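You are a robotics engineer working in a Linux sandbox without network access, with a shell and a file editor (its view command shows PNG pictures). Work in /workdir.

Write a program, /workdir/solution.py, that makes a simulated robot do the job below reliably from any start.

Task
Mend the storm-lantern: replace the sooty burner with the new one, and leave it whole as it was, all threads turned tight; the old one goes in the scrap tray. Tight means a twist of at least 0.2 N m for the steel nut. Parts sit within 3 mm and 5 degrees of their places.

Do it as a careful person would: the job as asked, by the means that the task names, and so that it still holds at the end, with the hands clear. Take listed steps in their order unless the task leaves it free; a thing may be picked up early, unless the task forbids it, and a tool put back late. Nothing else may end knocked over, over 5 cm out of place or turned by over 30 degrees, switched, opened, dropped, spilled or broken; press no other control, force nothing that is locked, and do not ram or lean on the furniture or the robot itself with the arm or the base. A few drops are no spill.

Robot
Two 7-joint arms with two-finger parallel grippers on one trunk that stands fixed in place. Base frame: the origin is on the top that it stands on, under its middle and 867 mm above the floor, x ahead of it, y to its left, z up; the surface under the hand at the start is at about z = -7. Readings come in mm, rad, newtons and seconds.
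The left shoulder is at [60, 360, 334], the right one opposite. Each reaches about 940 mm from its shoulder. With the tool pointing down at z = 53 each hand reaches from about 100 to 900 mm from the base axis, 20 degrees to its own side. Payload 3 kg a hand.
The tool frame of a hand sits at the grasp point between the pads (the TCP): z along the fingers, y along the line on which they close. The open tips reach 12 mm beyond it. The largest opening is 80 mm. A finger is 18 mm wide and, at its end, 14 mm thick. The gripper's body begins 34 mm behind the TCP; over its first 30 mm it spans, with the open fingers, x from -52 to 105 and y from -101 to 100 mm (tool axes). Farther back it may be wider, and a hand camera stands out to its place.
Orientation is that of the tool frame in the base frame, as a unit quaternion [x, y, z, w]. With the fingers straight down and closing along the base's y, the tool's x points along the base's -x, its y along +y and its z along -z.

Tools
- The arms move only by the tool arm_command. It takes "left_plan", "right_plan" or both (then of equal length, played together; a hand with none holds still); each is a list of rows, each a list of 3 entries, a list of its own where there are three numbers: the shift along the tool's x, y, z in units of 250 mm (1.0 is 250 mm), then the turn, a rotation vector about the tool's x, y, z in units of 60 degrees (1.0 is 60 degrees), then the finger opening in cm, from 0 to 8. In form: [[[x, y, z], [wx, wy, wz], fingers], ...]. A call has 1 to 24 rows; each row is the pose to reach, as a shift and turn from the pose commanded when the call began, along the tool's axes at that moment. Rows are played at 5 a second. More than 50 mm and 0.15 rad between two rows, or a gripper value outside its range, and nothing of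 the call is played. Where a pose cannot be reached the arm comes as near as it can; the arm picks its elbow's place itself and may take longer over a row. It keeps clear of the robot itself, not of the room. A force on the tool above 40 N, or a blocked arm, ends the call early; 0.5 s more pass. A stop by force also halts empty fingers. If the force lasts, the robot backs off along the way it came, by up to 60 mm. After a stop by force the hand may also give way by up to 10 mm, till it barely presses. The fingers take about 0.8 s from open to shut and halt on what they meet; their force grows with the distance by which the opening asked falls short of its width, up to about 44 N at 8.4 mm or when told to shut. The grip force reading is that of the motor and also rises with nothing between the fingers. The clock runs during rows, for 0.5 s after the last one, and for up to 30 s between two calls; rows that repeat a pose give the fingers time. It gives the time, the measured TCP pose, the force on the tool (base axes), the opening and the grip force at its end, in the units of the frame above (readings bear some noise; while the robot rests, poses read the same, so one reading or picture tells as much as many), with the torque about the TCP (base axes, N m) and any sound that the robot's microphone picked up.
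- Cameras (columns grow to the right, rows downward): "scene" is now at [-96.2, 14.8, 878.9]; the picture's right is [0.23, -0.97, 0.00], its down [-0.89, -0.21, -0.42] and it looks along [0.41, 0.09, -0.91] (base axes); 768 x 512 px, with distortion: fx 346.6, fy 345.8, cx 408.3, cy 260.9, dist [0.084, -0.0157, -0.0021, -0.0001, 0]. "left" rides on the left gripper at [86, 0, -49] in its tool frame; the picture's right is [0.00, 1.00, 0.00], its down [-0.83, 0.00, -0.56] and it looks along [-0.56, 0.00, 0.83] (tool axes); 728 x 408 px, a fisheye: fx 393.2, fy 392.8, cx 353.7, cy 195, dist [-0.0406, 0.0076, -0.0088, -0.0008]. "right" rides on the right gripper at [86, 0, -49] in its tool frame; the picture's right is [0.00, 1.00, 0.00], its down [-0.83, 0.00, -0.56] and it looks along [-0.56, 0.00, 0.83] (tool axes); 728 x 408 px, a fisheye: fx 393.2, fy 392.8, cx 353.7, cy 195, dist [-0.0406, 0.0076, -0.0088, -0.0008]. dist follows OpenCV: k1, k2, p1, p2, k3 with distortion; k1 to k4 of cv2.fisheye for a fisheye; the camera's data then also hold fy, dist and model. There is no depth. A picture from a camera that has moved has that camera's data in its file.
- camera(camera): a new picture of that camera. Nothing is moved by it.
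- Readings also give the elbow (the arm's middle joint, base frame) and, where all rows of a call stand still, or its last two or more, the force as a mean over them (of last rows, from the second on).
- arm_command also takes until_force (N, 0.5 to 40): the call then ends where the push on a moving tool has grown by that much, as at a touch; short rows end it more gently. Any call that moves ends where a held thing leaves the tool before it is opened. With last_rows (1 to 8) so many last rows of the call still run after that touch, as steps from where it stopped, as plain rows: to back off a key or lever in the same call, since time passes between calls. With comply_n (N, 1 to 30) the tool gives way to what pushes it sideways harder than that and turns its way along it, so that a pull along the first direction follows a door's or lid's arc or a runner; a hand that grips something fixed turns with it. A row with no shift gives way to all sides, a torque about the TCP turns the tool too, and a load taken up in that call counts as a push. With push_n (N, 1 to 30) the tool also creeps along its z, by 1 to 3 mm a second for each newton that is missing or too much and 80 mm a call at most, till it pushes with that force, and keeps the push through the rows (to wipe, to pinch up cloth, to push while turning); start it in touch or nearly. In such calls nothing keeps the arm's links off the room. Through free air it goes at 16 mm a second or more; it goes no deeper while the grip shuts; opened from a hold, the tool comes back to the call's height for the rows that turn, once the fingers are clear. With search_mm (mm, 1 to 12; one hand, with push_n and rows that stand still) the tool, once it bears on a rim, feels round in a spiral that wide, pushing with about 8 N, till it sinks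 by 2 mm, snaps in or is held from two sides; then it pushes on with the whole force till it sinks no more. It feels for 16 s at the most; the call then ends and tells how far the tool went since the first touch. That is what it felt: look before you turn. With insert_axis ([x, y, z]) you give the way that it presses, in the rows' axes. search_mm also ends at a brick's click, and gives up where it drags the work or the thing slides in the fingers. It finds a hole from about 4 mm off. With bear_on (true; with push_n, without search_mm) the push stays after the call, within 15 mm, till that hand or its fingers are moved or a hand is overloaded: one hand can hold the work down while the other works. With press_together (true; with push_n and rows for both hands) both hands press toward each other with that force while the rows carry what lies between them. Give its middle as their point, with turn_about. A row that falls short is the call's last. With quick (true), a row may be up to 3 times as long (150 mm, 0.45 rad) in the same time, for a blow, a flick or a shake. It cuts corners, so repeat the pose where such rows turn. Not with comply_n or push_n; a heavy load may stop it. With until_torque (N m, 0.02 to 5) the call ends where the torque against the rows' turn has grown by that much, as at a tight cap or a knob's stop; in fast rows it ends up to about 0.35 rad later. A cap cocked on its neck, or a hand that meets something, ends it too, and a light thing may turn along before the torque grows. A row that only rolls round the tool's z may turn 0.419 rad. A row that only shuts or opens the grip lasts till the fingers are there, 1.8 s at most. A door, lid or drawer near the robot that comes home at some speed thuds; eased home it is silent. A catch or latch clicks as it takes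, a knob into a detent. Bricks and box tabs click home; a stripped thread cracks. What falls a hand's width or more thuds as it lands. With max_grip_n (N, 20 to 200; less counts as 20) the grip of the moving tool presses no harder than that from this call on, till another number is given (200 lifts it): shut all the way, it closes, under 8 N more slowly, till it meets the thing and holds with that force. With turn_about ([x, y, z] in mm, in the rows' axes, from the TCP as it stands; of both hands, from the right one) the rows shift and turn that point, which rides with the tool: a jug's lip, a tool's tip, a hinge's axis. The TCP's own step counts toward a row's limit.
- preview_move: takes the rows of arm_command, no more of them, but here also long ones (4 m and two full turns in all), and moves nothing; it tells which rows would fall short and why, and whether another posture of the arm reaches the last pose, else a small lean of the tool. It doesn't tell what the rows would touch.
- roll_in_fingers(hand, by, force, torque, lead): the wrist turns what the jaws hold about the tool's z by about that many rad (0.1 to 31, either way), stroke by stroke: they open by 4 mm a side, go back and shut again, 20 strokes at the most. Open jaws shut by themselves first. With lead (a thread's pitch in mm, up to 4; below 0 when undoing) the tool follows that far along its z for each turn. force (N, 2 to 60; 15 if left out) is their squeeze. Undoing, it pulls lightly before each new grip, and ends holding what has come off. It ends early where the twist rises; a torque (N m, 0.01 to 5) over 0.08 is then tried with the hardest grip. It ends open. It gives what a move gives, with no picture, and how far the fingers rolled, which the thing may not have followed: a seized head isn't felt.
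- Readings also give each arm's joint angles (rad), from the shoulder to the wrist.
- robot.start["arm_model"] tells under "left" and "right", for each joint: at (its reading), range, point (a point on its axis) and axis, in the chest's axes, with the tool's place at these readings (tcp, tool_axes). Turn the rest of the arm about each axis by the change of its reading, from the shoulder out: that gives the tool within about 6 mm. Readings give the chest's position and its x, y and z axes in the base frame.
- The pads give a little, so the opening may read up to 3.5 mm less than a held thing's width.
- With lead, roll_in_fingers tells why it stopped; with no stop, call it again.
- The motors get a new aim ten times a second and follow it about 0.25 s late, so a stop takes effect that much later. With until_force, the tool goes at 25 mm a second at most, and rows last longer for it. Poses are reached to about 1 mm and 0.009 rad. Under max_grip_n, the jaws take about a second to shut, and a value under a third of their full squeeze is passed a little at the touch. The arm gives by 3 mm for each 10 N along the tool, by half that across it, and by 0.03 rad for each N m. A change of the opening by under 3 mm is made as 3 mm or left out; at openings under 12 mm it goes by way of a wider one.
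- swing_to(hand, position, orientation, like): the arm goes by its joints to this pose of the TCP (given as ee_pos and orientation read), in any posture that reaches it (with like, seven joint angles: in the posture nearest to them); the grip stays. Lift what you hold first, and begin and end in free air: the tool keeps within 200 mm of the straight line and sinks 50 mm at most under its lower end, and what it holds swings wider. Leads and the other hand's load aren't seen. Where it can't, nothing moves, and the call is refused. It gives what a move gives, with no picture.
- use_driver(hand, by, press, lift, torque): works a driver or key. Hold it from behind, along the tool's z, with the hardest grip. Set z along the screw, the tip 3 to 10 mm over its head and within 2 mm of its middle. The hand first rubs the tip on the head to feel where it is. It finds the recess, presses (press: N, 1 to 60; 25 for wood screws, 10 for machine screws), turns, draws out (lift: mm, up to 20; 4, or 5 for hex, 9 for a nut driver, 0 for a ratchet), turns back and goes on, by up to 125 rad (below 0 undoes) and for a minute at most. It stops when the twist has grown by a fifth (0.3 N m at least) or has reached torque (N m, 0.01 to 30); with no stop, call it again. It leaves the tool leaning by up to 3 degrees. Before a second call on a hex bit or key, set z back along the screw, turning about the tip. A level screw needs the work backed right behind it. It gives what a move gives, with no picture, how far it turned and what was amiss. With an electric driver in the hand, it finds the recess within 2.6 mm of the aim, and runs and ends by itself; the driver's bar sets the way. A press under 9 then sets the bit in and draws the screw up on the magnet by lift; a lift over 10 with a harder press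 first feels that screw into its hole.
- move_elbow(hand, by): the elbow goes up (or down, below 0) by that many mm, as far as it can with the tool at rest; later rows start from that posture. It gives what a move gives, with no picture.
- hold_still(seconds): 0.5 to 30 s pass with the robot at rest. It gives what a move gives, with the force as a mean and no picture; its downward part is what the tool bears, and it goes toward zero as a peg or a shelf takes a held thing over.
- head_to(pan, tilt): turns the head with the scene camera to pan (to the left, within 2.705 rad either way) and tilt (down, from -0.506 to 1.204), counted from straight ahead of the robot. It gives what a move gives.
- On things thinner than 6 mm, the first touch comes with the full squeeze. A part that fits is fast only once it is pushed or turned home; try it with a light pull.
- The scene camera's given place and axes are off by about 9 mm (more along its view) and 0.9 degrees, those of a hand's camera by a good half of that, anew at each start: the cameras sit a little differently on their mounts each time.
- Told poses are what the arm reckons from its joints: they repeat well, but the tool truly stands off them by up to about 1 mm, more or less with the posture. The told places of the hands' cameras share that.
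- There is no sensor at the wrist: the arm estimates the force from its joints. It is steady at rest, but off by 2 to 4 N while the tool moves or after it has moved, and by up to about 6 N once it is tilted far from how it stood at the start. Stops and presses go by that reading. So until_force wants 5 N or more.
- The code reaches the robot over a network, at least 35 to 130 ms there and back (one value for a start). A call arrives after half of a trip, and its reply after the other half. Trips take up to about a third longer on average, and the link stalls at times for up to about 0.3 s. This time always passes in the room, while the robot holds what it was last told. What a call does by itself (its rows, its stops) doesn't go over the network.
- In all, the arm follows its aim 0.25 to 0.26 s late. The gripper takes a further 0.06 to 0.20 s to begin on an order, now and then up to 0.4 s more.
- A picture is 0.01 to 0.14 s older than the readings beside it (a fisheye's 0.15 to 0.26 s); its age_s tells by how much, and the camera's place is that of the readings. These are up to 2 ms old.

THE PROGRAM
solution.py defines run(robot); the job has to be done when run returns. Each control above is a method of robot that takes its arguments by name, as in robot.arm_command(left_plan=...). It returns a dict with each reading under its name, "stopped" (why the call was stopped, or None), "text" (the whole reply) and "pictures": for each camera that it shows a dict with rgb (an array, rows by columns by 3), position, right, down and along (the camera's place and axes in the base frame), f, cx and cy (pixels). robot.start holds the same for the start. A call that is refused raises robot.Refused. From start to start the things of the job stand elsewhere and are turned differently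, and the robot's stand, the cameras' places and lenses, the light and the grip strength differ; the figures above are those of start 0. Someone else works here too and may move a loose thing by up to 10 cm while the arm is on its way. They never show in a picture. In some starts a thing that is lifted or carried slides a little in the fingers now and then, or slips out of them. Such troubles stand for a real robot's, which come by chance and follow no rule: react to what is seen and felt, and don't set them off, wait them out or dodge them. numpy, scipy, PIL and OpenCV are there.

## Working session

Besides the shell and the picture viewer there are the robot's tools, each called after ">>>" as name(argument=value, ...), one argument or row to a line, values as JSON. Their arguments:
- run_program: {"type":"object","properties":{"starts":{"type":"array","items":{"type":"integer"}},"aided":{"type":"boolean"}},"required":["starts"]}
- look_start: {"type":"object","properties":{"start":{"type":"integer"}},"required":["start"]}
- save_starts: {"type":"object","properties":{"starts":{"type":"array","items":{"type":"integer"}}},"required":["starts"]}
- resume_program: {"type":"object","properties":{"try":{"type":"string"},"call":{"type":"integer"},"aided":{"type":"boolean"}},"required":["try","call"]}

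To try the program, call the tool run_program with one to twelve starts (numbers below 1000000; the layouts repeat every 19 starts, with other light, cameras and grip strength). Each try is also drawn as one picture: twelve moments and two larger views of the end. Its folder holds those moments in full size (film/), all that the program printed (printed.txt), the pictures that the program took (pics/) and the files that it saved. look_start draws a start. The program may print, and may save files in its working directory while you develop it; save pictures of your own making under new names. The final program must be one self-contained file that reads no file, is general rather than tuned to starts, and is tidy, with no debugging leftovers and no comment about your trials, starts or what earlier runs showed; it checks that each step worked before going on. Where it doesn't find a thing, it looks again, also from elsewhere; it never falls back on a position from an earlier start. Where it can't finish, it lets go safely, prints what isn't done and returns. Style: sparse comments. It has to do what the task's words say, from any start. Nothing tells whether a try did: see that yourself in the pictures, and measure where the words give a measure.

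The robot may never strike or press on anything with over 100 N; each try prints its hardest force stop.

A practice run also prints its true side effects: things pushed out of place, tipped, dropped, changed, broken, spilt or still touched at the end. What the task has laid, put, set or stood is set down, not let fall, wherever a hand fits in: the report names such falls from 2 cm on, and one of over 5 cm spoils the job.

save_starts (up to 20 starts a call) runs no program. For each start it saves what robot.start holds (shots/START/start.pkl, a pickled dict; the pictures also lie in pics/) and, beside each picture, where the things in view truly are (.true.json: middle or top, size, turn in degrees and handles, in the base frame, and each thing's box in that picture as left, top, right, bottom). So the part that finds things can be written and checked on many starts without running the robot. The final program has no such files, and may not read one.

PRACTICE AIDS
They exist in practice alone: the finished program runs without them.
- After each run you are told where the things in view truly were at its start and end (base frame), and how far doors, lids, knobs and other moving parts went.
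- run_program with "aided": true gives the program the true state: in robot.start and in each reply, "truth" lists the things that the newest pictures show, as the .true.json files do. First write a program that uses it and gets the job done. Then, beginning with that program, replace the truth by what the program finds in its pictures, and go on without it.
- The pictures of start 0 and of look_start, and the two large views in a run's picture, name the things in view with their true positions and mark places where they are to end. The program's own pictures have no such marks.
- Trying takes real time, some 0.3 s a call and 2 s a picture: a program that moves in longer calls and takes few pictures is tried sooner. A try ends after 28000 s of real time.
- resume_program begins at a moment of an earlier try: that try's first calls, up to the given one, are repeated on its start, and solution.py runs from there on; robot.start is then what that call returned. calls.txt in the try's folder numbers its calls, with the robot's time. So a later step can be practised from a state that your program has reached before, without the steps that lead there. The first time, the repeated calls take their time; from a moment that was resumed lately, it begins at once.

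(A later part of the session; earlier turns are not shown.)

>>> run_program(
  starts=[108,109,110,111,112,113,114,115,116,117,118,119],
)

```text
start 108: the program ran to its end; ended at 1282 s after 761 calls; force stops 0; side effects: none; picture: runs/039_start108/film.png
truly, at the start (base frame, mm): red lantern tank middle [226.0, -2.0, 100.0], turned -88.0 degrees; new burner middle [170.0, 165.0, 31.0], turned 41.0 degrees; glass chimney middle [226.0, -2.0, 112.0], turned -88.0 degrees; red lantern hood middle [226.0, -2.0, 180.0], turned -88.0 degrees; steel nut middle [224.0, 53.0, 180.0], turned -88.0 degrees; steel nut middle [228.0, -57.0, 180.0], turned -88.0 degrees; sooty burner middle [226.0, -2.0, 70.0], turned -88.0 degrees; scrap top [270.0, -245.0, 12.0], turned -88.0 degrees; soda maker head middle [704.0, -264.0, 325.0], turned to 80.0 degrees (shut 0.0, open 80.0); pressing cup middle [660.0, 335.0, 200.0], slid to 82.0 (shut 0.0, open 82.0); filter top middle [693.0, -485.0, 349.0], turned -89.0 degrees; filter tap middle [553.0, -487.0, 186.0], turned to 0.0 degrees (shut 0.0, open 90.0); nut cracker lever middle [648.0, 65.0, 205.0], turned to -75.0 degrees (shut -75.0, open 4.0); gas button middle [759.0, -264.0, 333.0], slid to -0.0 (shut 0.0, open 5.0); filter crock middle [670.0, -485.0, 219.0], turned -89.0 degrees; soda bottle middle [538.0, -147.0, 99.0], turned -89.0 degrees
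truly, at the end (base frame, mm): red lantern tank middle [226.0, -4.0, 100.0], turned -87.0 degrees; new burner middle [225.0, -4.0, 70.0], turned 46.0 degrees; glass chimney middle [226.0, -3.0, 112.0], turned 108.0 degrees; red lantern hood middle [226.0, -4.0, 180.0], turned -87.0 degrees; steel nut middle [223.0, 51.0, 180.0], turned -124.0 degrees; steel nut middle [229.0, -58.0, 180.0], turned -54.0 degrees; sooty burner middle [270.0, -246.0, 35.0], turned -53.0 degrees; scrap top [270.0, -246.0, 12.0], turned -88.0 degrees; wind-up lamp switch middle [506.0, -667.0, 132.0], turned to -11.0 degrees (shut -11.0, open 11.0); wind-up lamp middle [506.0, -697.0, 64.0], turned -89.0 degrees; lamp crank middle [507.0, -804.0, 48.0], turned to -0.0 degrees (shut 0.0, open 360.0); filter tap middle [553.0, -487.0, 186.0], turned to 0.0 degrees (shut 0.0, open 90.0); water jug middle [366.0, -579.0, 74.0], turned 61.0 degrees; coffee bean jar middle [461.0, 662.0, 49.0], turned -89.0 degrees; filter top middle [693.0, -485.0, 349.0], turned -89.0 degrees
truly, parts that move: soda maker head turns from 0 (shut) to 80 (open) degrees: 80 at the start, 80 to 80 on the way, 80 at the end; pressing cup slides from 0 (shut) to 82 (open) mm: 82 at the start, 82 to 82 on the way, 82 at the end; filter tap turns from 0 (shut) to 90 (open) degrees: 0 at the start, 0 to 0 on the way, 0 at the end; nut cracker lever turns from -75 (shut) to 4 (open) degrees: -75 at the start, -75 to -75 on the way, -75 at the end; gas button slides from 0 (shut) to 5 (open) mm: -0 at the start, -0 to -0 on the way, -0 at the end; wind-up lamp switch turns from -11 (shut) to 11 (open) degrees: -11 at the start, -11 to -11 on the way, -11 at the end; lamp crank turns from 0 (shut) to 360 (open) degrees: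 -0 at the start, -0 to -0 on the way, -0 at the end
Trying again: the new burner left the fingers
The lantern is mended

start 109: the program ran to its end; ended at 1314 s after 796 calls; force stops 1, the hardest at 40 N; side effects: none; picture: runs/039_start109/film.png
truly, at the start (base frame, mm): red lantern tank middle [243.0, -84.0, 99.0], turned -82.0 degrees; new burner middle [266.0, 148.0, 30.0], turned -173.0 degrees; glass chimney middle [243.0, -84.0, 111.0], turned -82.0 degrees; red lantern hood middle [243.0, -84.0, 179.0], turned -82.0 degrees; steel nut middle [235.0, -30.0, 179.0], turned -82.0 degrees; steel nut middle [250.0, -139.0, 179.0], turned -82.0 degrees; sooty burner middle [243.0, -84.0, 68.0], turned -82.0 degrees; scrap top [256.0, -256.0, 11.0], turned -91.0 degrees; nut cracker lever middle [651.0, -53.0, 204.0], turned to -75.0 degrees (shut -75.0, open 4.0); pressing cup middle [643.0, 217.0, 199.0], slid to 82.0 (shut 0.0, open 82.0); filter tap middle [596.0, -610.0, 185.0], turned to 0.0 degrees (shut 0.0, open 90.0); tumbler middle [595.0, 83.0, 40.0], turned -85.0 degrees; soda maker head middle [731.0, -377.0, 324.0], turned to 80.0 degrees (shut 0.0, open 80.0); nut cracker middle [597.0, -58.0, 35.0], turned -85.0 degrees; mug middle [454.0, -529.0, 44.0], turned -65.0 degrees; filter top middle [735.0, -598.0, 348.0], turned -85.0 degrees
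truly, at the end (base frame, mm): red lantern tank middle [244.0, -85.0, 99.0], turned -83.0 degrees; new burner middle [244.0, -85.0, 68.0], turned -75.0 degrees; glass chimney middle [243.0, -84.0, 111.0], turned -1.0 degrees; red lantern hood middle [244.0, -84.0, 179.0], turned -83.0 degrees; steel nut middle [237.0, -30.0, 179.0], turned -25.0 degrees; steel nut middle [251.0, -139.0, 179.0], turned 88.0 degrees; sooty burner middle [257.0, -258.0, 34.0], turned -174.0 degrees; scrap top [257.0, -256.0, 11.0], turned -91.0 degrees; wind-up lamp switch middle [562.0, -794.0, 130.0], turned to -11.0 degrees (shut -11.0, open 11.0); filter tap middle [596.0, -610.0, 185.0], turned to 0.0 degrees (shut 0.0, open 90.0); water jug middle [416.0, -716.0, 73.0], turned 65.0 degrees; filter top middle [735.0, -598.0, 348.0], turned -85.0 degrees; wind-up lamp middle [565.0, -824.0, 63.0], turned -85.0 degrees
truly, parts that move: nut cracker lever turns from -75 (shut) to 4 (open) degrees: -75 at the start, -75 to -75 on the way, -75 at the end; pressing cup slides from 0 (shut) to 82 (open) mm: 82 at the start, 82 to 82 on the way, 82 at the end; filter tap turns from 0 (shut) to 90 (open) degrees: 0 at the start, 0 to 0 on the way, 0 at the end; soda maker head turns from 0 (shut) to 80 (open) degrees: 80 at the start, 80 to 80 on the way, 80 at the end; gas button slides from 0 (shut) to 5 (open) mm: -0 at the start, -0 to -0 on the way, -0 at the end; wind-up lamp switch turns from -11 (shut) to 11 (open) degrees: -11 at the start, -11 to -11 on the way, -11 at the end
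Trying again: the nut left the fingers
Trying again: stopped in row 15 (left hand): the force on the tool passed its limit at 40 N (the readings are from after the stop); the commanded pose is now the measured one
Trying again: the hand met something
The lantern is mended

start 110: the program ran to its end; ended at 1502 s after 896 calls; force stops 0; side effects: none; picture: runs/039_start110/film.png
truly, at the start (base frame, mm): red lantern tank middle [230.0, 151.0, 99.0], turned -105.0 degrees; new burner middle [366.0, 363.0, 13.0], turned 18.0 degrees; glass chimney middle [230.0, 151.0, 110.0], turned -105.0 degrees; red lantern hood middle [230.0, 151.0, 179.0], turned -105.0 degrees; steel nut middle [244.0, 205.0, 179.0], turned -105.0 degrees; steel nut middle [216.0, 98.0, 179.0], turned -105.0 degrees; sooty burner middle [230.0, 151.0, 68.0], turned -105.0 degrees; scrap top [270.0, -164.0, 10.0], turned -89.0 degrees; nut cracker lever middle [680.0, 139.0, 203.0], turned to -75.0 degrees (shut -75.0, open 4.0); soda maker head middle [716.0, -193.0, 323.0], turned to 80.0 degrees (shut 0.0, open 80.0); gas button middle [771.0, -195.0, 331.0], slid to -0.0 (shut 0.0, open 5.0); soda bottle middle [557.0, -65.0, 97.0], turned -93.0 degrees; pecan middle [575.0, 4.0, 8.0], turned -13.0 degrees; soda maker middle [708.0, -192.0, 162.0], turned -93.0 degrees; pecan middle [578.0, 59.0, 8.0], turned -13.0 degrees; pecan middle [620.0, 2.0, 8.0], turned -13.0 degrees
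truly, at the end (base frame, mm): red lantern tank middle [228.0, 153.0, 99.0], turned -107.0 degrees; new burner middle [228.0, 153.0, 68.0], turned 79.0 degrees; glass chimney middle [229.0, 153.0, 110.0], turned -117.0 degrees; red lantern hood middle [228.0, 154.0, 179.0], turned -107.0 degrees; steel nut middle [244.0, 206.0, 179.0], turned 32.0 degrees; steel nut middle [212.0, 101.0, 179.0], turned 132.0 degrees; sooty burner middle [275.0, -170.0, 31.0], turned -101.0 degrees; scrap top [268.0, -164.0, 10.0], turned -89.0 degrees; wind-up lamp switch middle [494.0, -583.0, 130.0], turned to -11.0 degrees (shut -11.0, open 11.0); lamp crank middle [487.0, -719.0, 46.0], turned to -0.0 degrees (shut 0.0, open 360.0); coffee caddy middle [395.0, 663.0, 40.0], turned -93.0 degrees; coffee bean jar middle [529.0, 747.0, 47.0], turned -93.0 degrees; wind-up lamp middle [492.0, -613.0, 62.0], turned -93.0 degrees
truly, parts that move: nut cracker lever turns from -75 (shut) to 4 (open) degrees: -75 at the start, -75 to -75 on the way, -75 at the end; soda maker head turns from 0 (shut) to 80 (open) degrees: 80 at the start, 80 to 80 on the way, 80 at the end; gas button slides from 0 (shut) to 5 (open) mm: -0 at the start, -0 to -0 on the way, -0 at the end; pressing cup slides from 0 (shut) to 82 (open) mm: 82 at the start, 82 to 82 on the way, 82 at the end; wind-up lamp switch turns from -11 (shut) to 11 (open) degrees: -11 at the start, -11 to -11 on the way, -11 at the end; filter tap turns from 0 (shut) to 90 (open) degrees: 0 at the start, 0 to 0 on the way, 0 at the end; lamp crank turns from 0 (shut) to 360 (open) degrees: -0 at the start, -0 to -0 on the way, -0 at the end
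Trying again: stopped (left hand): the held thing left the tool; the commanded pose is now the measured one
Trying again: the chimney left the fingers
Trying again: the nut left the fingers
The lantern is mended

start 111: the program ran to its end; ended at 1919 s after 1188 calls; force stops 0; side effects: none; picture: runs/039_start111/film.png
truly, at the start (base frame, mm): red lantern tank middle [293.0, 372.0, 92.0], turned -96.0 degrees; new burner middle [438.0, 532.0, 13.0], turned -75.0 degrees; glass chimney middle [293.0, 372.0, 103.0], turned -96.0 degrees; red lantern hood middle [293.0, 372.0, 172.0], turned -96.0 degrees; steel nut middle [299.0, 427.0, 172.0], turned -96.0 degrees; steel nut middle [287.0, 317.0, 172.0], turned -96.0 degrees; sooty burner middle [293.0, 372.0, 61.0], turned -96.0 degrees; scrap top [302.0, 125.0, 3.0], turned -96.0 degrees; soda maker head middle [699.0, -4.0, 316.0], turned to 80.0 degrees (shut 0.0, open 80.0); gas button middle [753.0, -12.0, 325.0], slid to -0.0 (shut 0.0, open 5.0); soda bottle middle [553.0, 139.0, 90.0], turned -99.0 degrees; soda maker middle [691.0, -3.0, 155.0], turned -99.0 degrees; filter top middle [651.0, -220.0, 340.0], turned -99.0 degrees; nut cracker lever middle [697.0, 330.0, 196.0], turned to -75.0 degrees (shut -75.0, open 4.0); filter tap middle [513.0, -199.0, 177.0], turned to 0.0 degrees (shut 0.0, open 90.0); filter crock middle [629.0, -216.0, 210.0], turned -99.0 degrees
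truly, at the end (base frame, mm): red lantern tank middle [297.0, 381.0, 92.0], turned -101.0 degrees; new burner middle [297.0, 381.0, 61.0], turned -164.0 degrees; glass chimney middle [297.0, 381.0, 103.0], turned -146.0 degrees; red lantern hood middle [297.0, 382.0, 172.0], turned -103.0 degrees; steel nut middle [308.0, 435.0, 172.0], turned 70.0 degrees; steel nut middle [286.0, 327.0, 172.0], turned -14.0 degrees; sooty burner middle [303.0, 124.0, 26.0], turned -72.0 degrees; scrap top [303.0, 125.0, 3.0], turned -96.0 degrees; coffee caddy middle [468.0, 880.0, 33.0], turned -99.0 degrees
truly, parts that move: soda maker head turns from 0 (shut) to 80 (open) degrees: 80 at the start, 80 to 80 on the way, 80 at the end; gas button slides from 0 (shut) to 5 (open) mm: -0 at the start, -0 to -0 on the way, -0 at the end; nut cracker lever turns from -75 (shut) to 4 (open) degrees: -75 at the start, -75 to -75 on the way, -75 at the end; filter tap turns from 0 (shut) to 90 (open) degrees: 0 at the start, 0 to 0 on the way, 0 at the end; wind-up lamp switch turns from -11 (shut) to 11 (open) degrees: -11 at the start, -11 to -11 on the way, -11 at the end; lamp crank turns from 0 (shut) to 360 (open) degrees: -0 at the start, -0 to -0 on the way, -0 at the end; kitchen scale tare button slides from 0 (shut) to 2 (open) mm: -0 at the start, -0 to -0 on the way, -0 at the end; pressing cup slides from 0 (shut) to 82 (open) mm: 82 at the start, 82 to 82 on the way, 82 at the end
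Trying again: a pose was out of reach
Trying again: a pose was out of reach
Trying again: the hood is not where it was
Trying again: a pose was out of reach
Trying again: the nut has not followed its thread
Trying again: the nut has not followed its thread
The lantern is mended

start 112: the program ran to its end; ended at 1281 s after 770 calls; force stops 0; side effects: none; picture: runs/039_start112/film.png
truly, at the start (base frame, mm): red lantern tank middle [250.0, 7.0, 97.0], turned -67.0 degrees; new burner middle [220.0, 317.0, 27.0], turned 8.0 degrees; glass chimney middle [250.0, 7.0, 108.0], turned -67.0 degrees; red lantern hood middle [250.0, 7.0, 177.0], turned -67.0 degrees; steel nut middle [228.0, 58.0, 177.0], turned -67.0 degrees; steel nut middle [271.0, -43.0, 177.0], turned -67.0 degrees; sooty burner middle [250.0, 7.0, 66.0], turned -67.0 degrees; scrap top [323.0, -217.0, 8.0], turned -81.0 degrees; soda maker head middle [740.0, -180.0, 321.0], turned to 80.0 degrees (shut 0.0, open 80.0); gas button middle [795.0, -172.0, 329.0], slid to -0.0 (shut 0.0, open 5.0); filter top middle [759.0, -400.0, 345.0], turned -81.0 degrees; filter tap middle [621.0, -422.0, 182.0], turned to 0.0 degrees (shut 0.0, open 90.0); nut cracker lever middle [639.0, 138.0, 201.0], turned to -75.0 degrees (shut -75.0, open 4.0); filter crock middle [737.0, -404.0, 215.0], turned -81.0 degrees; pressing cup middle [613.0, 407.0, 197.0], slid to 82.0 (shut 0.0, open 82.0); soda maker middle [732.0, -182.0, 160.0], turned -81.0 degrees
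truly, at the end (base frame, mm): red lantern tank middle [250.0, 8.0, 97.0], turned -67.0 degrees; new burner middle [251.0, 8.0, 66.0], turned 50.0 degrees; glass chimney middle [251.0, 8.0, 108.0], turned 7.0 degrees; red lantern hood middle [249.0, 8.0, 177.0], turned -68.0 degrees; steel nut middle [229.0, 59.0, 177.0], turned 60.0 degrees; steel nut middle [271.0, -43.0, 177.0], turned -100.0 degrees; sooty burner middle [323.0, -219.0, 31.0], turned -35.0 degrees; scrap top [323.0, -217.0, 8.0], turned -81.0 degrees; coffee bean jar middle [370.0, 703.0, 45.0], turned -81.0 degrees; wind-up lamp switch middle [600.0, -607.0, 128.0], turned to -11.0 degrees (shut -11.0, open 11.0)
truly, parts that move: soda maker head turns from 0 (shut) to 80 (open) degrees: 80 at the start, 80 to 80 on the way, 80 at the end; gas button slides from 0 (shut) to 5 (open) mm: -0 at the start, -0 to -0 on the way, -0 at the end; filter tap turns from 0 (shut) to 90 (open) degrees: 0 at the start, 0 to 0 on the way, 0 at the end; nut cracker lever turns from -75 (shut) to 4 (open) degrees: -75 at the start, -75 to -75 on the way, -75 at the end; pressing cup slides from 0 (shut) to 82 (open) mm: 82 at the start, 82 to 82 on the way, 82 at the end; wind-up lamp switch turns from -11 (shut) to 11 (open) degrees: -11 at the start, -11 to -11 on the way, -11 at the end
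The lantern is mended

start 113: the program ran to its end; ended at 1298 s after 771 calls; force stops 0; side effects: none; picture: runs/039_start113/film.png
truly, at the start (base frame, mm): red lantern tank middle [249.0, 109.0, 92.0], turned -90.0 degrees; new burner middle [279.0, 414.0, 22.0], turned -107.0 degrees; glass chimney middle [249.0, 109.0, 103.0], turned -90.0 degrees; red lantern hood middle [249.0, 109.0, 172.0], turned -90.0 degrees; steel nut middle [249.0, 164.0, 172.0], turned -90.0 degrees; steel nut middle [249.0, 54.0, 172.0], turned -90.0 degrees; sooty burner middle [249.0, 109.0, 61.0], turned -90.0 degrees; scrap top [273.0, -91.0, 3.0], turned -93.0 degrees; soda maker head middle [707.0, -104.0, 316.0], turned to 80.0 degrees (shut 0.0, open 80.0); gas button middle [762.0, -107.0, 325.0], slid to -0.0 (shut 0.0, open 5.0); soda bottle middle [548.0, 24.0, 90.0], turned -93.0 degrees; filter top middle [680.0, -323.0, 340.0], turned -93.0 degrees; filter tap middle [541.0, -316.0, 177.0], turned to 0.0 degrees (shut 0.0, open 90.0); nut cracker lever middle [672.0, 228.0, 196.0], turned to -75.0 degrees (shut -75.0, open 4.0); soda maker middle [699.0, -103.0, 155.0], turned -93.0 degrees; filter crock middle [658.0, -322.0, 210.0], turned -93.0 degrees
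truly, at the end (base frame, mm): red lantern tank middle [247.0, 108.0, 92.0], turned -91.0 degrees; new burner middle [248.0, 108.0, 61.0], turned 70.0 degrees; glass chimney middle [247.0, 109.0, 103.0], turned -92.0 degrees; red lantern hood middle [247.0, 108.0, 172.0], turned -91.0 degrees; steel nut middle [248.0, 163.0, 172.0], turned -43.0 degrees; steel nut middle [247.0, 53.0, 172.0], turned 21.0 degrees; sooty burner middle [273.0, -93.0, 26.0], turned -57.0 degrees; scrap top [274.0, -91.0, 3.0], turned -93.0 degrees; coffee caddy middle [390.0, 753.0, 33.0], turned -93.0 degrees; wind-up lamp switch middle [482.0, -493.0, 123.0], turned to -11.0 degrees (shut -11.0, open 11.0); lamp crank middle [474.0, -629.0, 39.0], turned to -0.0 degrees (shut 0.0, open 360.0); coffee bean jar middle [525.0, 837.0, 40.0], turned -93.0 degrees
truly, parts that move: soda maker head turns from 0 (shut) to 80 (open) degrees: 80 at the start, 80 to 80 on the way, 80 at the end; gas button slides from 0 (shut) to 5 (open) mm: -0 at the start, -0 to -0 on the way, -0 at the end; filter tap turns from 0 (shut) to 90 (open) degrees: 0 at the start, 0 to 0 on the way, 0 at the end; nut cracker lever turns from -75 (shut) to 4 (open) degrees: -75 at the start, -75 to -75 on the way, -75 at the end; pressing cup slides from 0 (shut) to 82 (open) mm: 82 at the start, 82 to 82 on the way, 82 at the end; wind-up lamp switch turns from -11 (shut) to 11 (open) degrees: -11 at the start, -11 to -11 on the way, -11 at the end; lamp crank turns from 0 (shut) to 360 (open) degrees: -0 at the start, -0 to -0 on the way, -0 at the end
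The lantern is mended

start 114: the program ran to its end; ended at 1423 s after 834 calls; force stops 0; side effects: none; picture: runs/039_start114/film.png
truly, at the start (base frame, mm): red lantern tank middle [242.0, 142.0, 93.0], turned -102.0 degrees; new burner middle [333.0, 411.0, 24.0], turned -168.0 degrees; glass chimney middle [242.0, 142.0, 105.0], turned -102.0 degrees; red lantern hood middle [242.0, 142.0, 173.0], turned -102.0 degrees; steel nut middle [253.0, 196.0, 173.0], turned -102.0 degrees; steel nut middle [230.0, 88.0, 173.0], turned -102.0 degrees; sooty burner middle [242.0, 142.0, 63.0], turned -102.0 degrees; scrap top [226.0, -105.0, 5.0], turned -102.0 degrees; soda maker head middle [711.0, -162.0, 318.0], turned to 80.0 degrees (shut 0.0, open 80.0); gas button middle [765.0, -168.0, 326.0], slid to -0.0 (shut 0.0, open 5.0); soda bottle middle [560.0, -25.0, 92.0], turned -96.0 degrees; nut cracker lever middle [696.0, 171.0, 198.0], turned to -75.0 degrees (shut -75.0, open 4.0); soda maker middle [703.0, -161.0, 157.0], turned -96.0 degrees; filter top middle [672.0, -379.0, 342.0], turned -96.0 degrees; pecan middle [582.0, 43.0, 2.0], turned -16.0 degrees; filter tap middle [532.0, -364.0, 179.0], turned to 0.0 degrees (shut 0.0, open 90.0)
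truly, at the end (base frame, mm): red lantern tank middle [243.0, 144.0, 93.0], turned -104.0 degrees; new burner middle [243.0, 144.0, 63.0], turned -56.0 degrees; glass chimney middle [243.0, 145.0, 105.0], turned -106.0 degrees; red lantern hood middle [243.0, 144.0, 173.0], turned -104.0 degrees; steel nut middle [256.0, 198.0, 173.0], turned 55.0 degrees; steel nut middle [230.0, 91.0, 173.0], turned 39.0 degrees; sooty burner middle [207.0, -99.0, 29.0], turned 35.0 degrees; scrap top [228.0, -104.0, 5.0], turned -102.0 degrees; wind-up lamp switch middle [464.0, -537.0, 125.0], turned to -11.0 degrees (shut -11.0, open 11.0); lamp crank middle [448.0, -673.0, 41.0], turned to -0.0 degrees (shut 0.0, open 360.0); coffee caddy middle [445.0, 712.0, 34.0], turned -96.0 degrees
truly, parts that move: soda maker head turns from 0 (shut) to 80 (open) degrees: 80 at the start, 80 to 80 on the way, 80 at the end; gas button slides from 0 (shut) to 5 (open) mm: -0 at the start, -0 to -0 on the way, -0 at the end; nut cracker lever turns from -75 (shut) to 4 (open) degrees: -75 at the start, -75 to -75 on the way, -75 at the end; filter tap turns from 0 (shut) to 90 (open) degrees: 0 at the start, 0 to 0 on the way, 0 at the end; wind-up lamp switch turns from -11 (shut) to 11 (open) degrees: -11 at the start, -11 to -11 on the way, -11 at the end; lamp crank turns from 0 (shut) to 360 (open) degrees: -0 at the start, -0 to -0 on the way, -0 at the end; pressing cup slides from 0 (shut) to 82 (open) mm: 82 at the start, 82 to 82 on the way, 82 at the end
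Trying again: the new burner is not where it was
The lantern is mended

start 115: the program ran to its end; ended at 1240 s after 771 calls; force stops 0; side effects: none; picture: runs/039_start115/film.png
truly, at the start (base frame, mm): red lantern tank middle [248.0, -30.0, 95.0], turned -102.0 degrees; new burner middle [302.0, 185.0, 25.0], turned -39.0 degrees; glass chimney middle [248.0, -30.0, 106.0], turned -102.0 degrees; red lantern hood middle [248.0, -30.0, 175.0], turned -102.0 degrees; steel nut middle [259.0, 24.0, 175.0], turned -102.0 degrees; steel nut middle [237.0, -84.0, 175.0], turned -102.0 degrees; sooty burner middle [248.0, -30.0, 64.0], turned -102.0 degrees; scrap top [240.0, -207.0, 6.0], turned -110.0 degrees; nut cracker lever middle [660.0, 17.0, 199.0], turned to -75.0 degrees (shut -75.0, open 4.0); soda maker head middle [746.0, -306.0, 319.0], turned to 80.0 degrees (shut 0.0, open 80.0); pressing cup middle [647.0, 287.0, 195.0], slid to 82.0 (shut 0.0, open 82.0); gas button middle [801.0, -300.0, 327.0], slid to -0.0 (shut 0.0, open 5.0); tumbler middle [601.0, 151.0, 36.0], turned -84.0 degrees; filter top middle [754.0, -526.0, 343.0], turned -84.0 degrees; nut cracker middle [606.0, 11.0, 30.0], turned -84.0 degrees; filter tap middle [615.0, -541.0, 180.0], turned to 0.0 degrees (shut 0.0, open 90.0)
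truly, at the end (base frame, mm): red lantern tank middle [249.0, -29.0, 95.0], turned -106.0 degrees; new burner middle [249.0, -30.0, 64.0], turned -79.0 degrees; glass chimney middle [249.0, -29.0, 106.0], turned 96.0 degrees; red lantern hood middle [250.0, -29.0, 175.0], turned -106.0 degrees; steel nut middle [264.0, 23.0, 175.0], turned 87.0 degrees; steel nut middle [234.0, -82.0, 175.0], turned -106.0 degrees; sooty burner middle [240.0, -208.0, 29.0], turned -174.0 degrees; scrap top [240.0, -208.0, 6.0], turned -110.0 degrees; wind-up lamp switch middle [585.0, -725.0, 126.0], turned to -11.0 degrees (shut -11.0, open 11.0); water jug middle [438.0, -650.0, 68.0], turned 66.0 degrees; filter tap middle [615.0, -541.0, 180.0], turned to 0.0 degrees (shut 0.0, open 90.0)
truly, parts that move: nut cracker lever turns from -75 (shut) to 4 (open) degrees: -75 at the start, -75 to -75 on the way, -75 at the end; soda maker head turns from 0 (shut) to 80 (open) degrees: 80 at the start, 80 to 80 on the way, 80 at the end; pressing cup slides from 0 (shut) to 82 (open) mm: 82 at the start, 82 to 82 on the way, 82 at the end; gas button slides from 0 (shut) to 5 (open) mm: -0 at the start, -0 to -0 on the way, -0 at the end; filter tap turns from 0 (shut) to 90 (open) degrees: 0 at the start, 0 to 0 on the way, 0 at the end; wind-up lamp switch turns from -11 (shut) to 11 (open) degrees: -11 at the start, -11 to -11 on the way, -11 at the end
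The lantern is mended

start 116: the program ran to its end; ended at 1130 s after 718 calls; force stops 0; side effects: none; picture: runs/039_start116/film.png
truly, at the start (base frame, mm): red lantern tank middle [234.0, -166.0, 94.0], turned -130.0 degrees; new burner middle [218.0, 16.0, 25.0], turned 145.0 degrees; glass chimney middle [234.0, -166.0, 106.0], turned -130.0 degrees; red lantern hood middle [234.0, -166.0, 174.0], turned -130.0 degrees; steel nut middle [270.0, -123.0, 174.0], turned -130.0 degrees; steel nut middle [199.0, -208.0, 174.0], turned -130.0 degrees; sooty burner middle [234.0, -166.0, 63.0], turned -130.0 degrees; scrap top [276.0, -361.0, 6.0], turned -88.0 degrees; nut cracker lever middle [675.0, -1.0, 199.0], turned to -75.0 degrees (shut -75.0, open 4.0); filter tap middle [613.0, -557.0, 180.0], turned to 0.0 degrees (shut 0.0, open 90.0); soda bottle middle [577.0, -219.0, 93.0], turned -86.0 degrees; soda maker head middle [751.0, -326.0, 319.0], turned to 80.0 degrees (shut 0.0, open 80.0); mug middle [472.0, -474.0, 39.0], turned -66.0 degrees; filter top middle [753.0, -546.0, 343.0], turned -86.0 degrees; water jug middle [432.0, -660.0, 68.0], turned 64.0 degrees; gas button middle [806.0, -322.0, 327.0], slid to -0.0 (shut 0.0, open 5.0)
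truly, at the end (base frame, mm): red lantern tank middle [237.0, -163.0, 94.0], turned -131.0 degrees; new burner middle [236.0, -164.0, 63.0], turned 134.0 degrees; glass chimney middle [237.0, -164.0, 106.0], turned -122.0 degrees; red lantern hood middle [238.0, -164.0, 174.0], turned -131.0 degrees; steel nut middle [273.0, -122.0, 174.0], turned -16.0 degrees; steel nut middle [200.0, -204.0, 174.0], turned -65.0 degrees; sooty burner middle [277.0, -364.0, 29.0], turned -124.0 degrees; scrap top [277.0, -361.0, 6.0], turned -88.0 degrees; wind-up lamp switch middle [577.0, -740.0, 125.0], turned to -11.0 degrees (shut -11.0, open 11.0); water jug middle [432.0, -660.0, 68.0], turned 64.0 degrees; filter tap middle [613.0, -557.0, 180.0], turned to 0.0 degrees (shut 0.0, open 90.0); wind-up lamp middle [579.0, -770.0, 58.0], turned -86.0 degrees
truly, parts that move: nut cracker lever turns from -75 (shut) to 4 (open) degrees: -75 at the start, -75 to -75 on the way, -75 at the end; filter tap turns from 0 (shut) to 90 (open) degrees: 0 at the start, 0 to 0 on the way, 0 at the end; soda maker head turns from 0 (shut) to 80 (open) degrees: 80 at the start, 80 to 80 on the way, 80 at the end; gas button slides from 0 (shut) to 5 (open) mm: -0 at the start, -0 to -0 on the way, -0 at the end; wind-up lamp switch turns from -11 (shut) to 11 (open) degrees: -11 at the start, -11 to -11 on the way, -11 at the end; pressing cup slides from 0 (shut) to 82 (open) mm: 82 at the start, 82 to 82 on the way, 82 at the end
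Trying again: the hood left the fingers
The lantern is mended

start 117: the program ran to its end; ended at 1511 s after 910 calls; force stops 1, the hardest at 40 N; side effects: none; picture: runs/039_start117/film.png
truly, at the start (base frame, mm): red lantern tank middle [273.0, 106.0, 96.0], turned -105.0 degrees; new burner middle [243.0, 342.0, 26.0], turned -178.0 degrees; glass chimney middle [273.0, 106.0, 107.0], turned -105.0 degrees; red lantern hood middle [273.0, 106.0, 176.0], turned -105.0 degrees; steel nut middle [287.0, 159.0, 176.0], turned -105.0 degrees; steel nut middle [259.0, 53.0, 176.0], turned -105.0 degrees; sooty burner middle [273.0, 106.0, 65.0], turned -105.0 degrees; scrap top [289.0, -154.0, 7.0], turned -94.0 degrees; soda maker head middle [710.0, -203.0, 320.0], turned to 80.0 degrees (shut 0.0, open 80.0); gas button middle [765.0, -205.0, 329.0], slid to -0.0 (shut 0.0, open 5.0); nut cracker lever middle [674.0, 129.0, 201.0], turned to -75.0 degrees (shut -75.0, open 4.0); pressing cup middle [703.0, 398.0, 196.0], slid to 82.0 (shut 0.0, open 82.0); soda bottle middle [551.0, -75.0, 94.0], turned -93.0 degrees; soda maker middle [702.0, -202.0, 159.0], turned -93.0 degrees; orange half middle [516.0, 429.0, 25.0], turned -93.0 degrees; tumbler middle [637.0, 271.0, 37.0], turned -93.0 degrees
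truly, at the end (base frame, mm): red lantern tank middle [273.0, 108.0, 96.0], turned -109.0 degrees; new burner middle [273.0, 108.0, 65.0], turned 77.0 degrees; glass chimney middle [274.0, 109.0, 107.0], turned -40.0 degrees; red lantern hood middle [274.0, 109.0, 176.0], turned -110.0 degrees; steel nut middle [292.0, 160.0, 176.0], turned -39.0 degrees; steel nut middle [255.0, 56.0, 176.0], turned -30.0 degrees; sooty burner middle [290.0, -154.0, 30.0], turned -58.0 degrees; scrap top [290.0, -153.0, 7.0], turned -94.0 degrees; wind-up lamp switch middle [487.0, -593.0, 127.0], turned to -11.0 degrees (shut -11.0, open 11.0); lamp crank middle [481.0, -729.0, 44.0], turned to -0.0 degrees (shut 0.0, open 360.0); coffee caddy middle [389.0, 653.0, 37.0], turned -93.0 degrees; coffee bean jar middle [523.0, 737.0, 44.0], turned -93.0 degrees; wind-up lamp middle [485.0, -623.0, 59.0], turned -93.0 degrees
truly, parts that move: soda maker head turns from 0 (shut) to 80 (open) degrees: 80 at the start, 80 to 80 on the way, 80 at the end; gas button slides from 0 (shut) to 5 (open) mm: -0 at the start, -0 to -0 on the way, -0 at the end; nut cracker lever turns from -75 (shut) to 4 (open) degrees: -75 at the start, -75 to -75 on the way, -75 at the end; pressing cup slides from 0 (shut) to 82 (open) mm: 82 at the start, 82 to 82 on the way, 82 at the end; wind-up lamp switch turns from -11 (shut) to 11 (open) degrees: -11 at the start, -11 to -11 on the way, -11 at the end; filter tap turns from 0 (shut) to 90 (open) degrees: 0 at the start, 0 to 0 on the way, 0 at the end; lamp crank turns from 0 (shut) to 360 (open) degrees: -0 at the start, -0 to -0 on the way, -0 at the end
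Trying again: the chimney left the fingers
Trying again: the new burner left the fingers
Trying again: stopped in row 3 (right hand): the force on the tool passed its limit at 40 N (the readings are from after the stop); the commanded pose is now the measured one
The lantern is mended

start 118: the program ran to its end; ended at 1406 s after 797 calls; force stops 0; side effects: none; picture: runs/039_start118/film.png
truly, at the start (base frame, mm): red lantern tank middle [224.0, 190.0, 98.0], turned -79.0 degrees; new burner middle [189.0, 366.0, 29.0], turned -163.0 degrees; glass chimney middle [224.0, 190.0, 110.0], turned -79.0 degrees; red lantern hood middle [224.0, 190.0, 178.0], turned -79.0 degrees; steel nut middle [213.0, 244.0, 178.0], turned -79.0 degrees; steel nut middle [235.0, 136.0, 178.0], turned -79.0 degrees; sooty burner middle [224.0, 190.0, 67.0], turned -79.0 degrees; scrap top [214.0, 3.0, 10.0], turned -108.0 degrees; nut cracker lever middle [659.0, 186.0, 203.0], turned to -75.0 degrees (shut -75.0, open 4.0); soda maker head middle [722.0, -142.0, 323.0], turned to 80.0 degrees (shut 0.0, open 80.0); soda bottle middle [553.0, -28.0, 97.0], turned -88.0 degrees; gas button middle [777.0, -140.0, 331.0], slid to -0.0 (shut 0.0, open 5.0); pecan middle [565.0, 42.0, 7.0], turned -8.0 degrees; pecan middle [563.0, 97.0, 7.0], turned -8.0 degrees; pecan middle [610.0, 44.0, 7.0], turned -8.0 degrees; pecan middle [608.0, 99.0, 7.0], turned -8.0 degrees
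truly, at the end (base frame, mm): red lantern tank middle [225.0, 186.0, 98.0], turned -79.0 degrees; new burner middle [225.0, 186.0, 67.0], turned 53.0 degrees; glass chimney middle [225.0, 186.0, 110.0], turned -87.0 degrees; red lantern hood middle [225.0, 186.0, 178.0], turned -79.0 degrees; steel nut middle [214.0, 240.0, 178.0], turned 16.0 degrees; steel nut middle [236.0, 132.0, 178.0], turned 126.0 degrees; sooty burner middle [223.0, -2.0, 26.0], turned -59.0 degrees; scrap top [214.0, 4.0, 10.0], turned -108.0 degrees; wind-up lamp switch middle [531.0, -549.0, 129.0], turned to -11.0 degrees (shut -11.0, open 11.0); coffee bean jar middle [459.0, 779.0, 47.0], turned -88.0 degrees; coffee caddy middle [333.0, 685.0, 39.0], turned -88.0 degrees; lamp crank middle [535.0, -686.0, 46.0], turned to -0.0 degrees (shut 0.0, open 360.0)
truly, parts that move: nut cracker lever turns from -75 (shut) to 4 (open) degrees: -75 at the start, -75 to -75 on the way, -75 at the end; soda maker head turns from 0 (shut) to 80 (open) degrees: 80 at the start, 80 to 80 on the way, 80 at the end; gas button slides from 0 (shut) to 5 (open) mm: -0 at the start, -0 to -0 on the way, -0 at the end; pressing cup slides from 0 (shut) to 82 (open) mm: 82 at the start, 82 to 82 on the way, 82 at the end; wind-up lamp switch turns from -11 (shut) to 11 (open) degrees: -11 at the start, -11 to -11 on the way, -11 at the end; filter tap turns from 0 (shut) to 90 (open) degrees: 0 at the start, 0 to 0 on the way, 0 at the end; lamp crank turns from 0 (shut) to 360 (open) degrees: -0 at the start, -0 to -0 on the way, -0 at the end
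Trying again: the sooty burner left the fingers
Trying again: the arm cannot get there
Trying again: no hand can get at the sooty burner
Trying again: the sooty burner left the fingers
Trying again: the fingers did not close on the sooty burner
The lantern is mended

start 119: the program ran to its end; ended at 1310 s after 775 calls; force stops 0; side effects: none; picture: runs/039_start119/film.png
truly, at the start (base frame, mm): red lantern tank middle [258.0, 32.0, 98.0], turned -114.0 degrees; new burner middle [182.0, 175.0, 29.0], turned 65.0 degrees; glass chimney middle [258.0, 32.0, 110.0], turned -114.0 degrees; red lantern hood middle [258.0, 32.0, 178.0], turned -114.0 degrees; steel nut middle [280.0, 82.0, 178.0], turned -114.0 degrees; steel nut middle [236.0, -19.0, 178.0], turned -114.0 degrees; sooty burner middle [258.0, 32.0, 68.0], turned -114.0 degrees; scrap top [296.0, -145.0, 10.0], turned -91.0 degrees; soda maker head middle [700.0, -178.0, 323.0], turned to 80.0 degrees (shut 0.0, open 80.0); gas button middle [755.0, -178.0, 331.0], slid to -0.0 (shut 0.0, open 5.0); nut cracker lever middle [654.0, 153.0, 203.0], turned to -75.0 degrees (shut -75.0, open 4.0); filter top middle [681.0, -397.0, 347.0], turned -91.0 degrees; filter tap middle [541.0, -395.0, 184.0], turned to 0.0 degrees (shut 0.0, open 90.0); filter crock middle [658.0, -397.0, 217.0], turned -91.0 degrees; soda maker middle [692.0, -177.0, 162.0], turned -91.0 degrees; pressing cup middle [675.0, 423.0, 198.0], slid to 82.0 (shut 0.0, open 82.0)
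truly, at the end (base frame, mm): red lantern tank middle [259.0, 32.0, 98.0], turned -114.0 degrees; new burner middle [260.0, 32.0, 68.0], turned 77.0 degrees; glass chimney middle [259.0, 31.0, 110.0], turned -85.0 degrees; red lantern hood middle [260.0, 31.0, 178.0], turned -114.0 degrees; steel nut middle [281.0, 82.0, 178.0], turned 155.0 degrees; steel nut middle [237.0, -19.0, 178.0], turned -145.0 degrees; sooty burner middle [298.0, -146.0, 33.0], turned -137.0 degrees; scrap top [297.0, -145.0, 10.0], turned -91.0 degrees; wind-up lamp switch middle [488.0, -574.0, 130.0], turned to -11.0 degrees (shut -11.0, open 11.0); lamp crank middle [485.0, -710.0, 46.0], turned to -0.0 degrees (shut 0.0, open 360.0); coffee bean jar middle [486.0, 756.0, 47.0], turned -91.0 degrees; coffee caddy middle [355.0, 669.0, 39.0], turned -91.0 degrees; wind-up lamp middle [487.0, -604.0, 62.0], turned -91.0 degrees
truly, parts that move: soda maker head turns from 0 (shut) to 80 (open) degrees: 80 at the start, 80 to 80 on the way, 80 at the end; gas button slides from 0 (shut) to 5 (open) mm: -0 at the start, -0 to -0 on the way, -0 at the end; nut cracker lever turns from -75 (shut) to 4 (open) degrees: -75 at the start, -75 to -75 on the way, -75 at the end; filter tap turns from 0 (shut) to 90 (open) degrees: 0 at the start, 0 to 0 on the way, 0 at the end; pressing cup slides from 0 (shut) to 82 (open) mm: 82 at the start, 82 to 82 on the way, 82 at the end; wind-up lamp switch turns from -11 (shut) to 11 (open) degrees: -11 at the start, -11 to -11 on the way, -11 at the end; lamp crank turns from 0 (shut) to 360 (open) degrees: -0 at the start, -0 to -0 on the way, -0 at the end
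The lantern is mended
```

View /workdir/runs/039_start111/film.png

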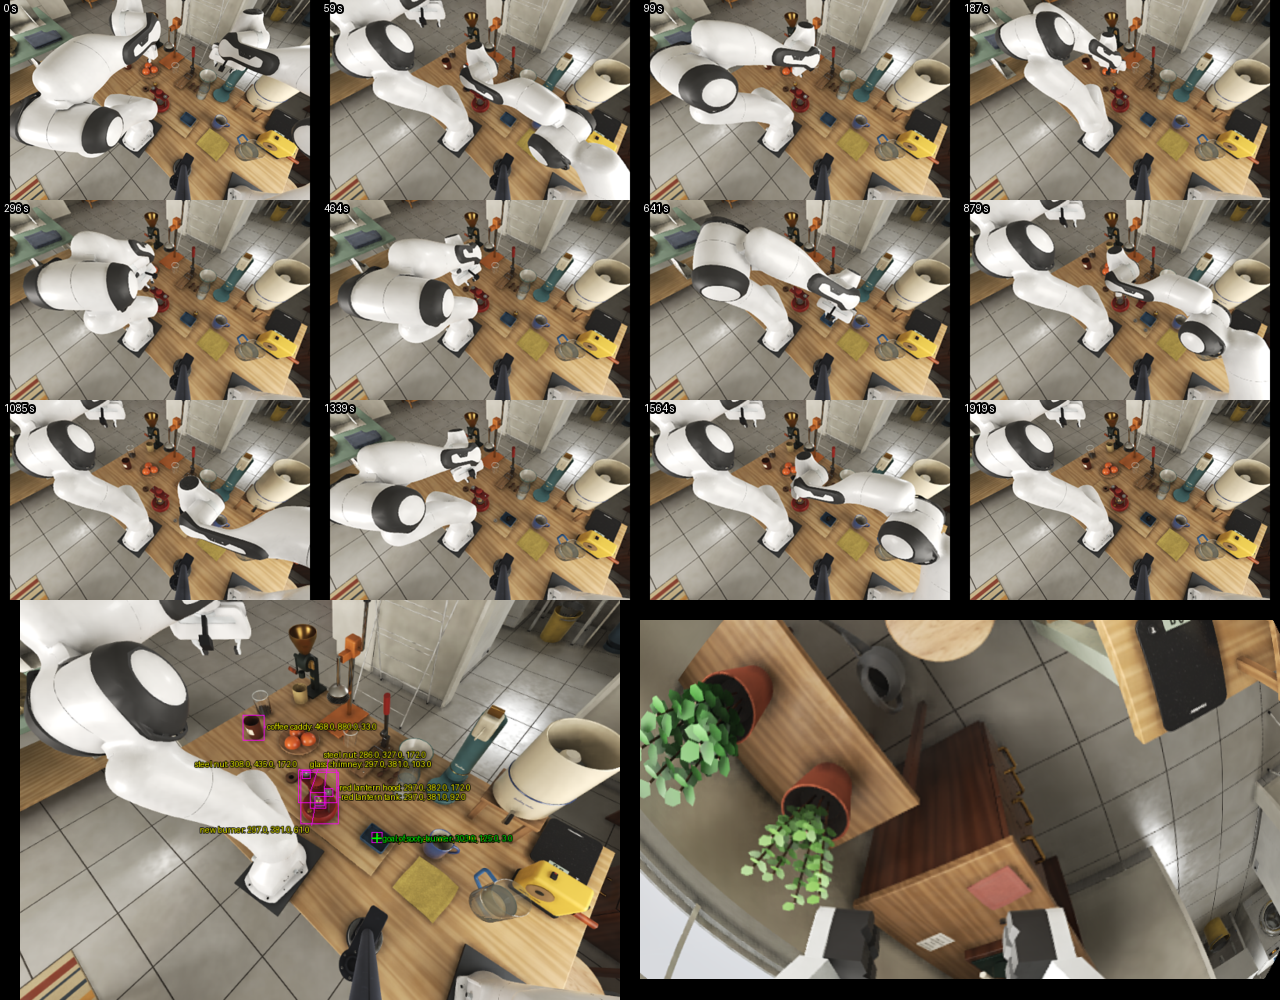

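View /workdir/runs/039_start118/film.png

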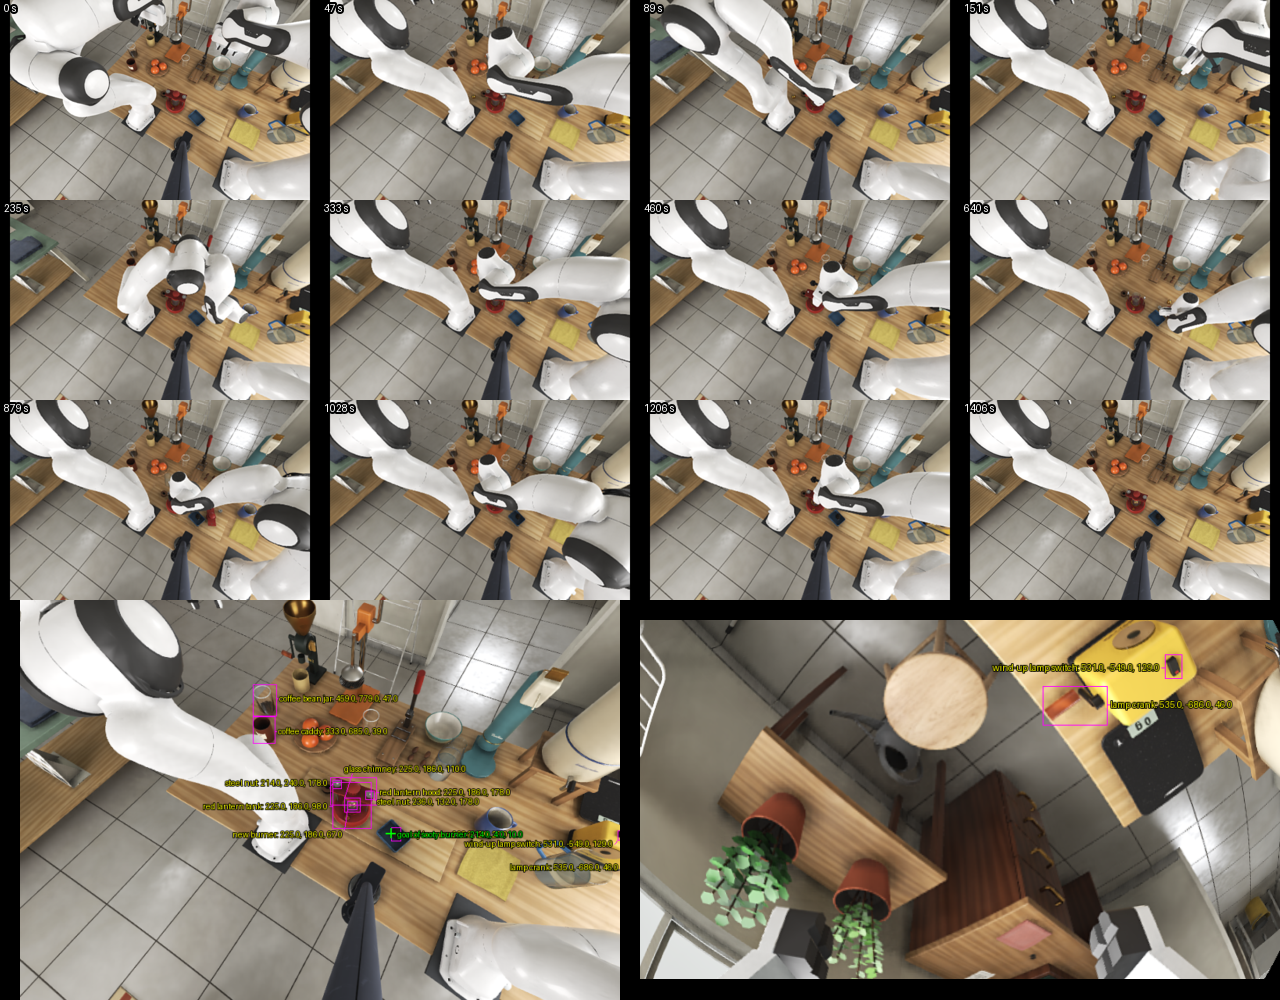

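```bash
cd /workdir && ls runs/039_start111 runs/039_start111/film && cat dev/pc.py && sed -n 1,5p runs/039_start111/calls.txt && tail -70 runs/039_start111/calls.txt | cut -c1-200
```

```text
runs/039_start111:
calls.txt
film
film.png
pics
printed.txt
solution.py

runs/039_start111/film:
00_0s.png
01_59s.png
02_99s.png
03_187s.png
04_296s.png
05_464s.png
06_641s.png
07_879s.png
08_1085s.png
09_1339s.png
10_1564s.png
11_1919s.png
import sys, json, glob, os, numpy as np
run=sys.argv[1]; lo,hi=(int(sys.argv[2]),int(sys.argv[3])) if len(sys.argv)>2 else (0,1e9)
C=np.array([[0,1,0],[-.83,0,-.56],[-.56,0,.83]]).T
pics=[f for f in sorted(glob.glob(f'runs/{run}/pics/*.json'), key=lambda f:int(os.path.basename(f).split('_')[0])) if 'true' not in f and '/000_' not in f]
k=0;t0=0;line=[]
for l in open(f'runs/{run}/calls.txt'):
    if not l[0].isdigit(): continue
    n,t,_,kind=l.split()[:4]; n=int(n);t=float(t)
    if kind=='camera':
        f=pics[k];k+=1;d=json.load(open(f));b=os.path.basename(f)
        R=np.array([d[x] for x in('right','down','along')]).T@np.linalg.inv(C); p=np.array(d['position'])-R@[86,0,-49]
        if lo<=n<=hi: print(' '.join(line),'#%d %s %s y%d l%d'%(n,b[:-5],','.join(str(int(x)) for x in p),np.degrees(np.arctan2(-R[1,0],-R[0,0])),np.degrees(np.arccos(min(1,-R[2,2])))))
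        line=[]
    else: line.append({'arm_command':'','preview_move':'p','swing_to':'S','hold_still':'H'}[kind]+('%.1f'%(t-t0) if kind!='preview_move' else ''))
    t0=t
1 3.0 s arm_command
2 5.9 s arm_command
3 11.9 s arm_command
4 12.9 s swing_to
5 15.5 s arm_command
1119 1824.2 s camera
1120 1826.0 s arm_command
1121 1826.1 s camera
1122 1828.0 s arm_command
1123 1828.0 s camera
1124 1830.0 s arm_command
1125 1830.0 s camera
1126 1832.0 s arm_command
1127 1832.0 s camera
1128 1834.0 s arm_command
1129 1834.0 s camera
1130 1836.6 s arm_command
1131 1839.4 s arm_command
1132 1839.5 s camera
1133 1845.4 s arm_command
1134 1845.4 s preview_move
1135 1845.5 s camera
1136 1847.0 s arm_command
1137 1849.0 s arm_command
1138 1850.3 s arm_command
1139 1851.3 s arm_command
1140 1852.7 s arm_command
1141 1852.7 s camera
1142 1854.6 s arm_command
1143 1854.7 s camera
1144 1856.5 s arm_command
1145 1856.5 s camera
1146 1858.4 s arm_command
1147 1858.5 s camera
1148 1860.4 s arm_command
1149 1860.4 s camera
1150 1862.3 s arm_command
1151 1862.4 s camera
1152 1864.3 s arm_command
1153 1864.4 s camera
1154 1866.3 s arm_command
1155 1866.4 s camera
1156 1868.8 s arm_command
1157 1871.6 s arm_command
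1158 1871.6 s camera
1159 1877.5 s arm_command
1160 1877.5 s preview_move
1161 1877.6 s camera
1162 1879.4 s arm_command
1163 1880.3 s arm_command
1164 1881.3 s arm_command
1165 1883.1 s arm_command
1166 1884.3 s arm_command
1167 1885.2 s arm_command
1168 1886.6 s arm_command
1169 1886.7 s camera
1170 1888.5 s arm_command
1171 1888.7 s camera
1172 1890.6 s arm_command
1173 1890.6 s camera
1174 1892.9 s arm_command
1175 1895.7 s arm_command
1176 1895.8 s camera
1177 1902.0 s arm_command
1178 1904.3 s arm_command
1179 1904.4 s preview_move
1180 1905.3 s arm_command
1181 1906.8 s swing_to
1182 1906.8 s preview_move
1183 1908.0 s arm_command
1184 1908.0 s camera
1185 1909.0 s camera
1186 1915.0 s arm_command
1187 1916.6 s arm_command
1188 1919.4 s swing_to
```

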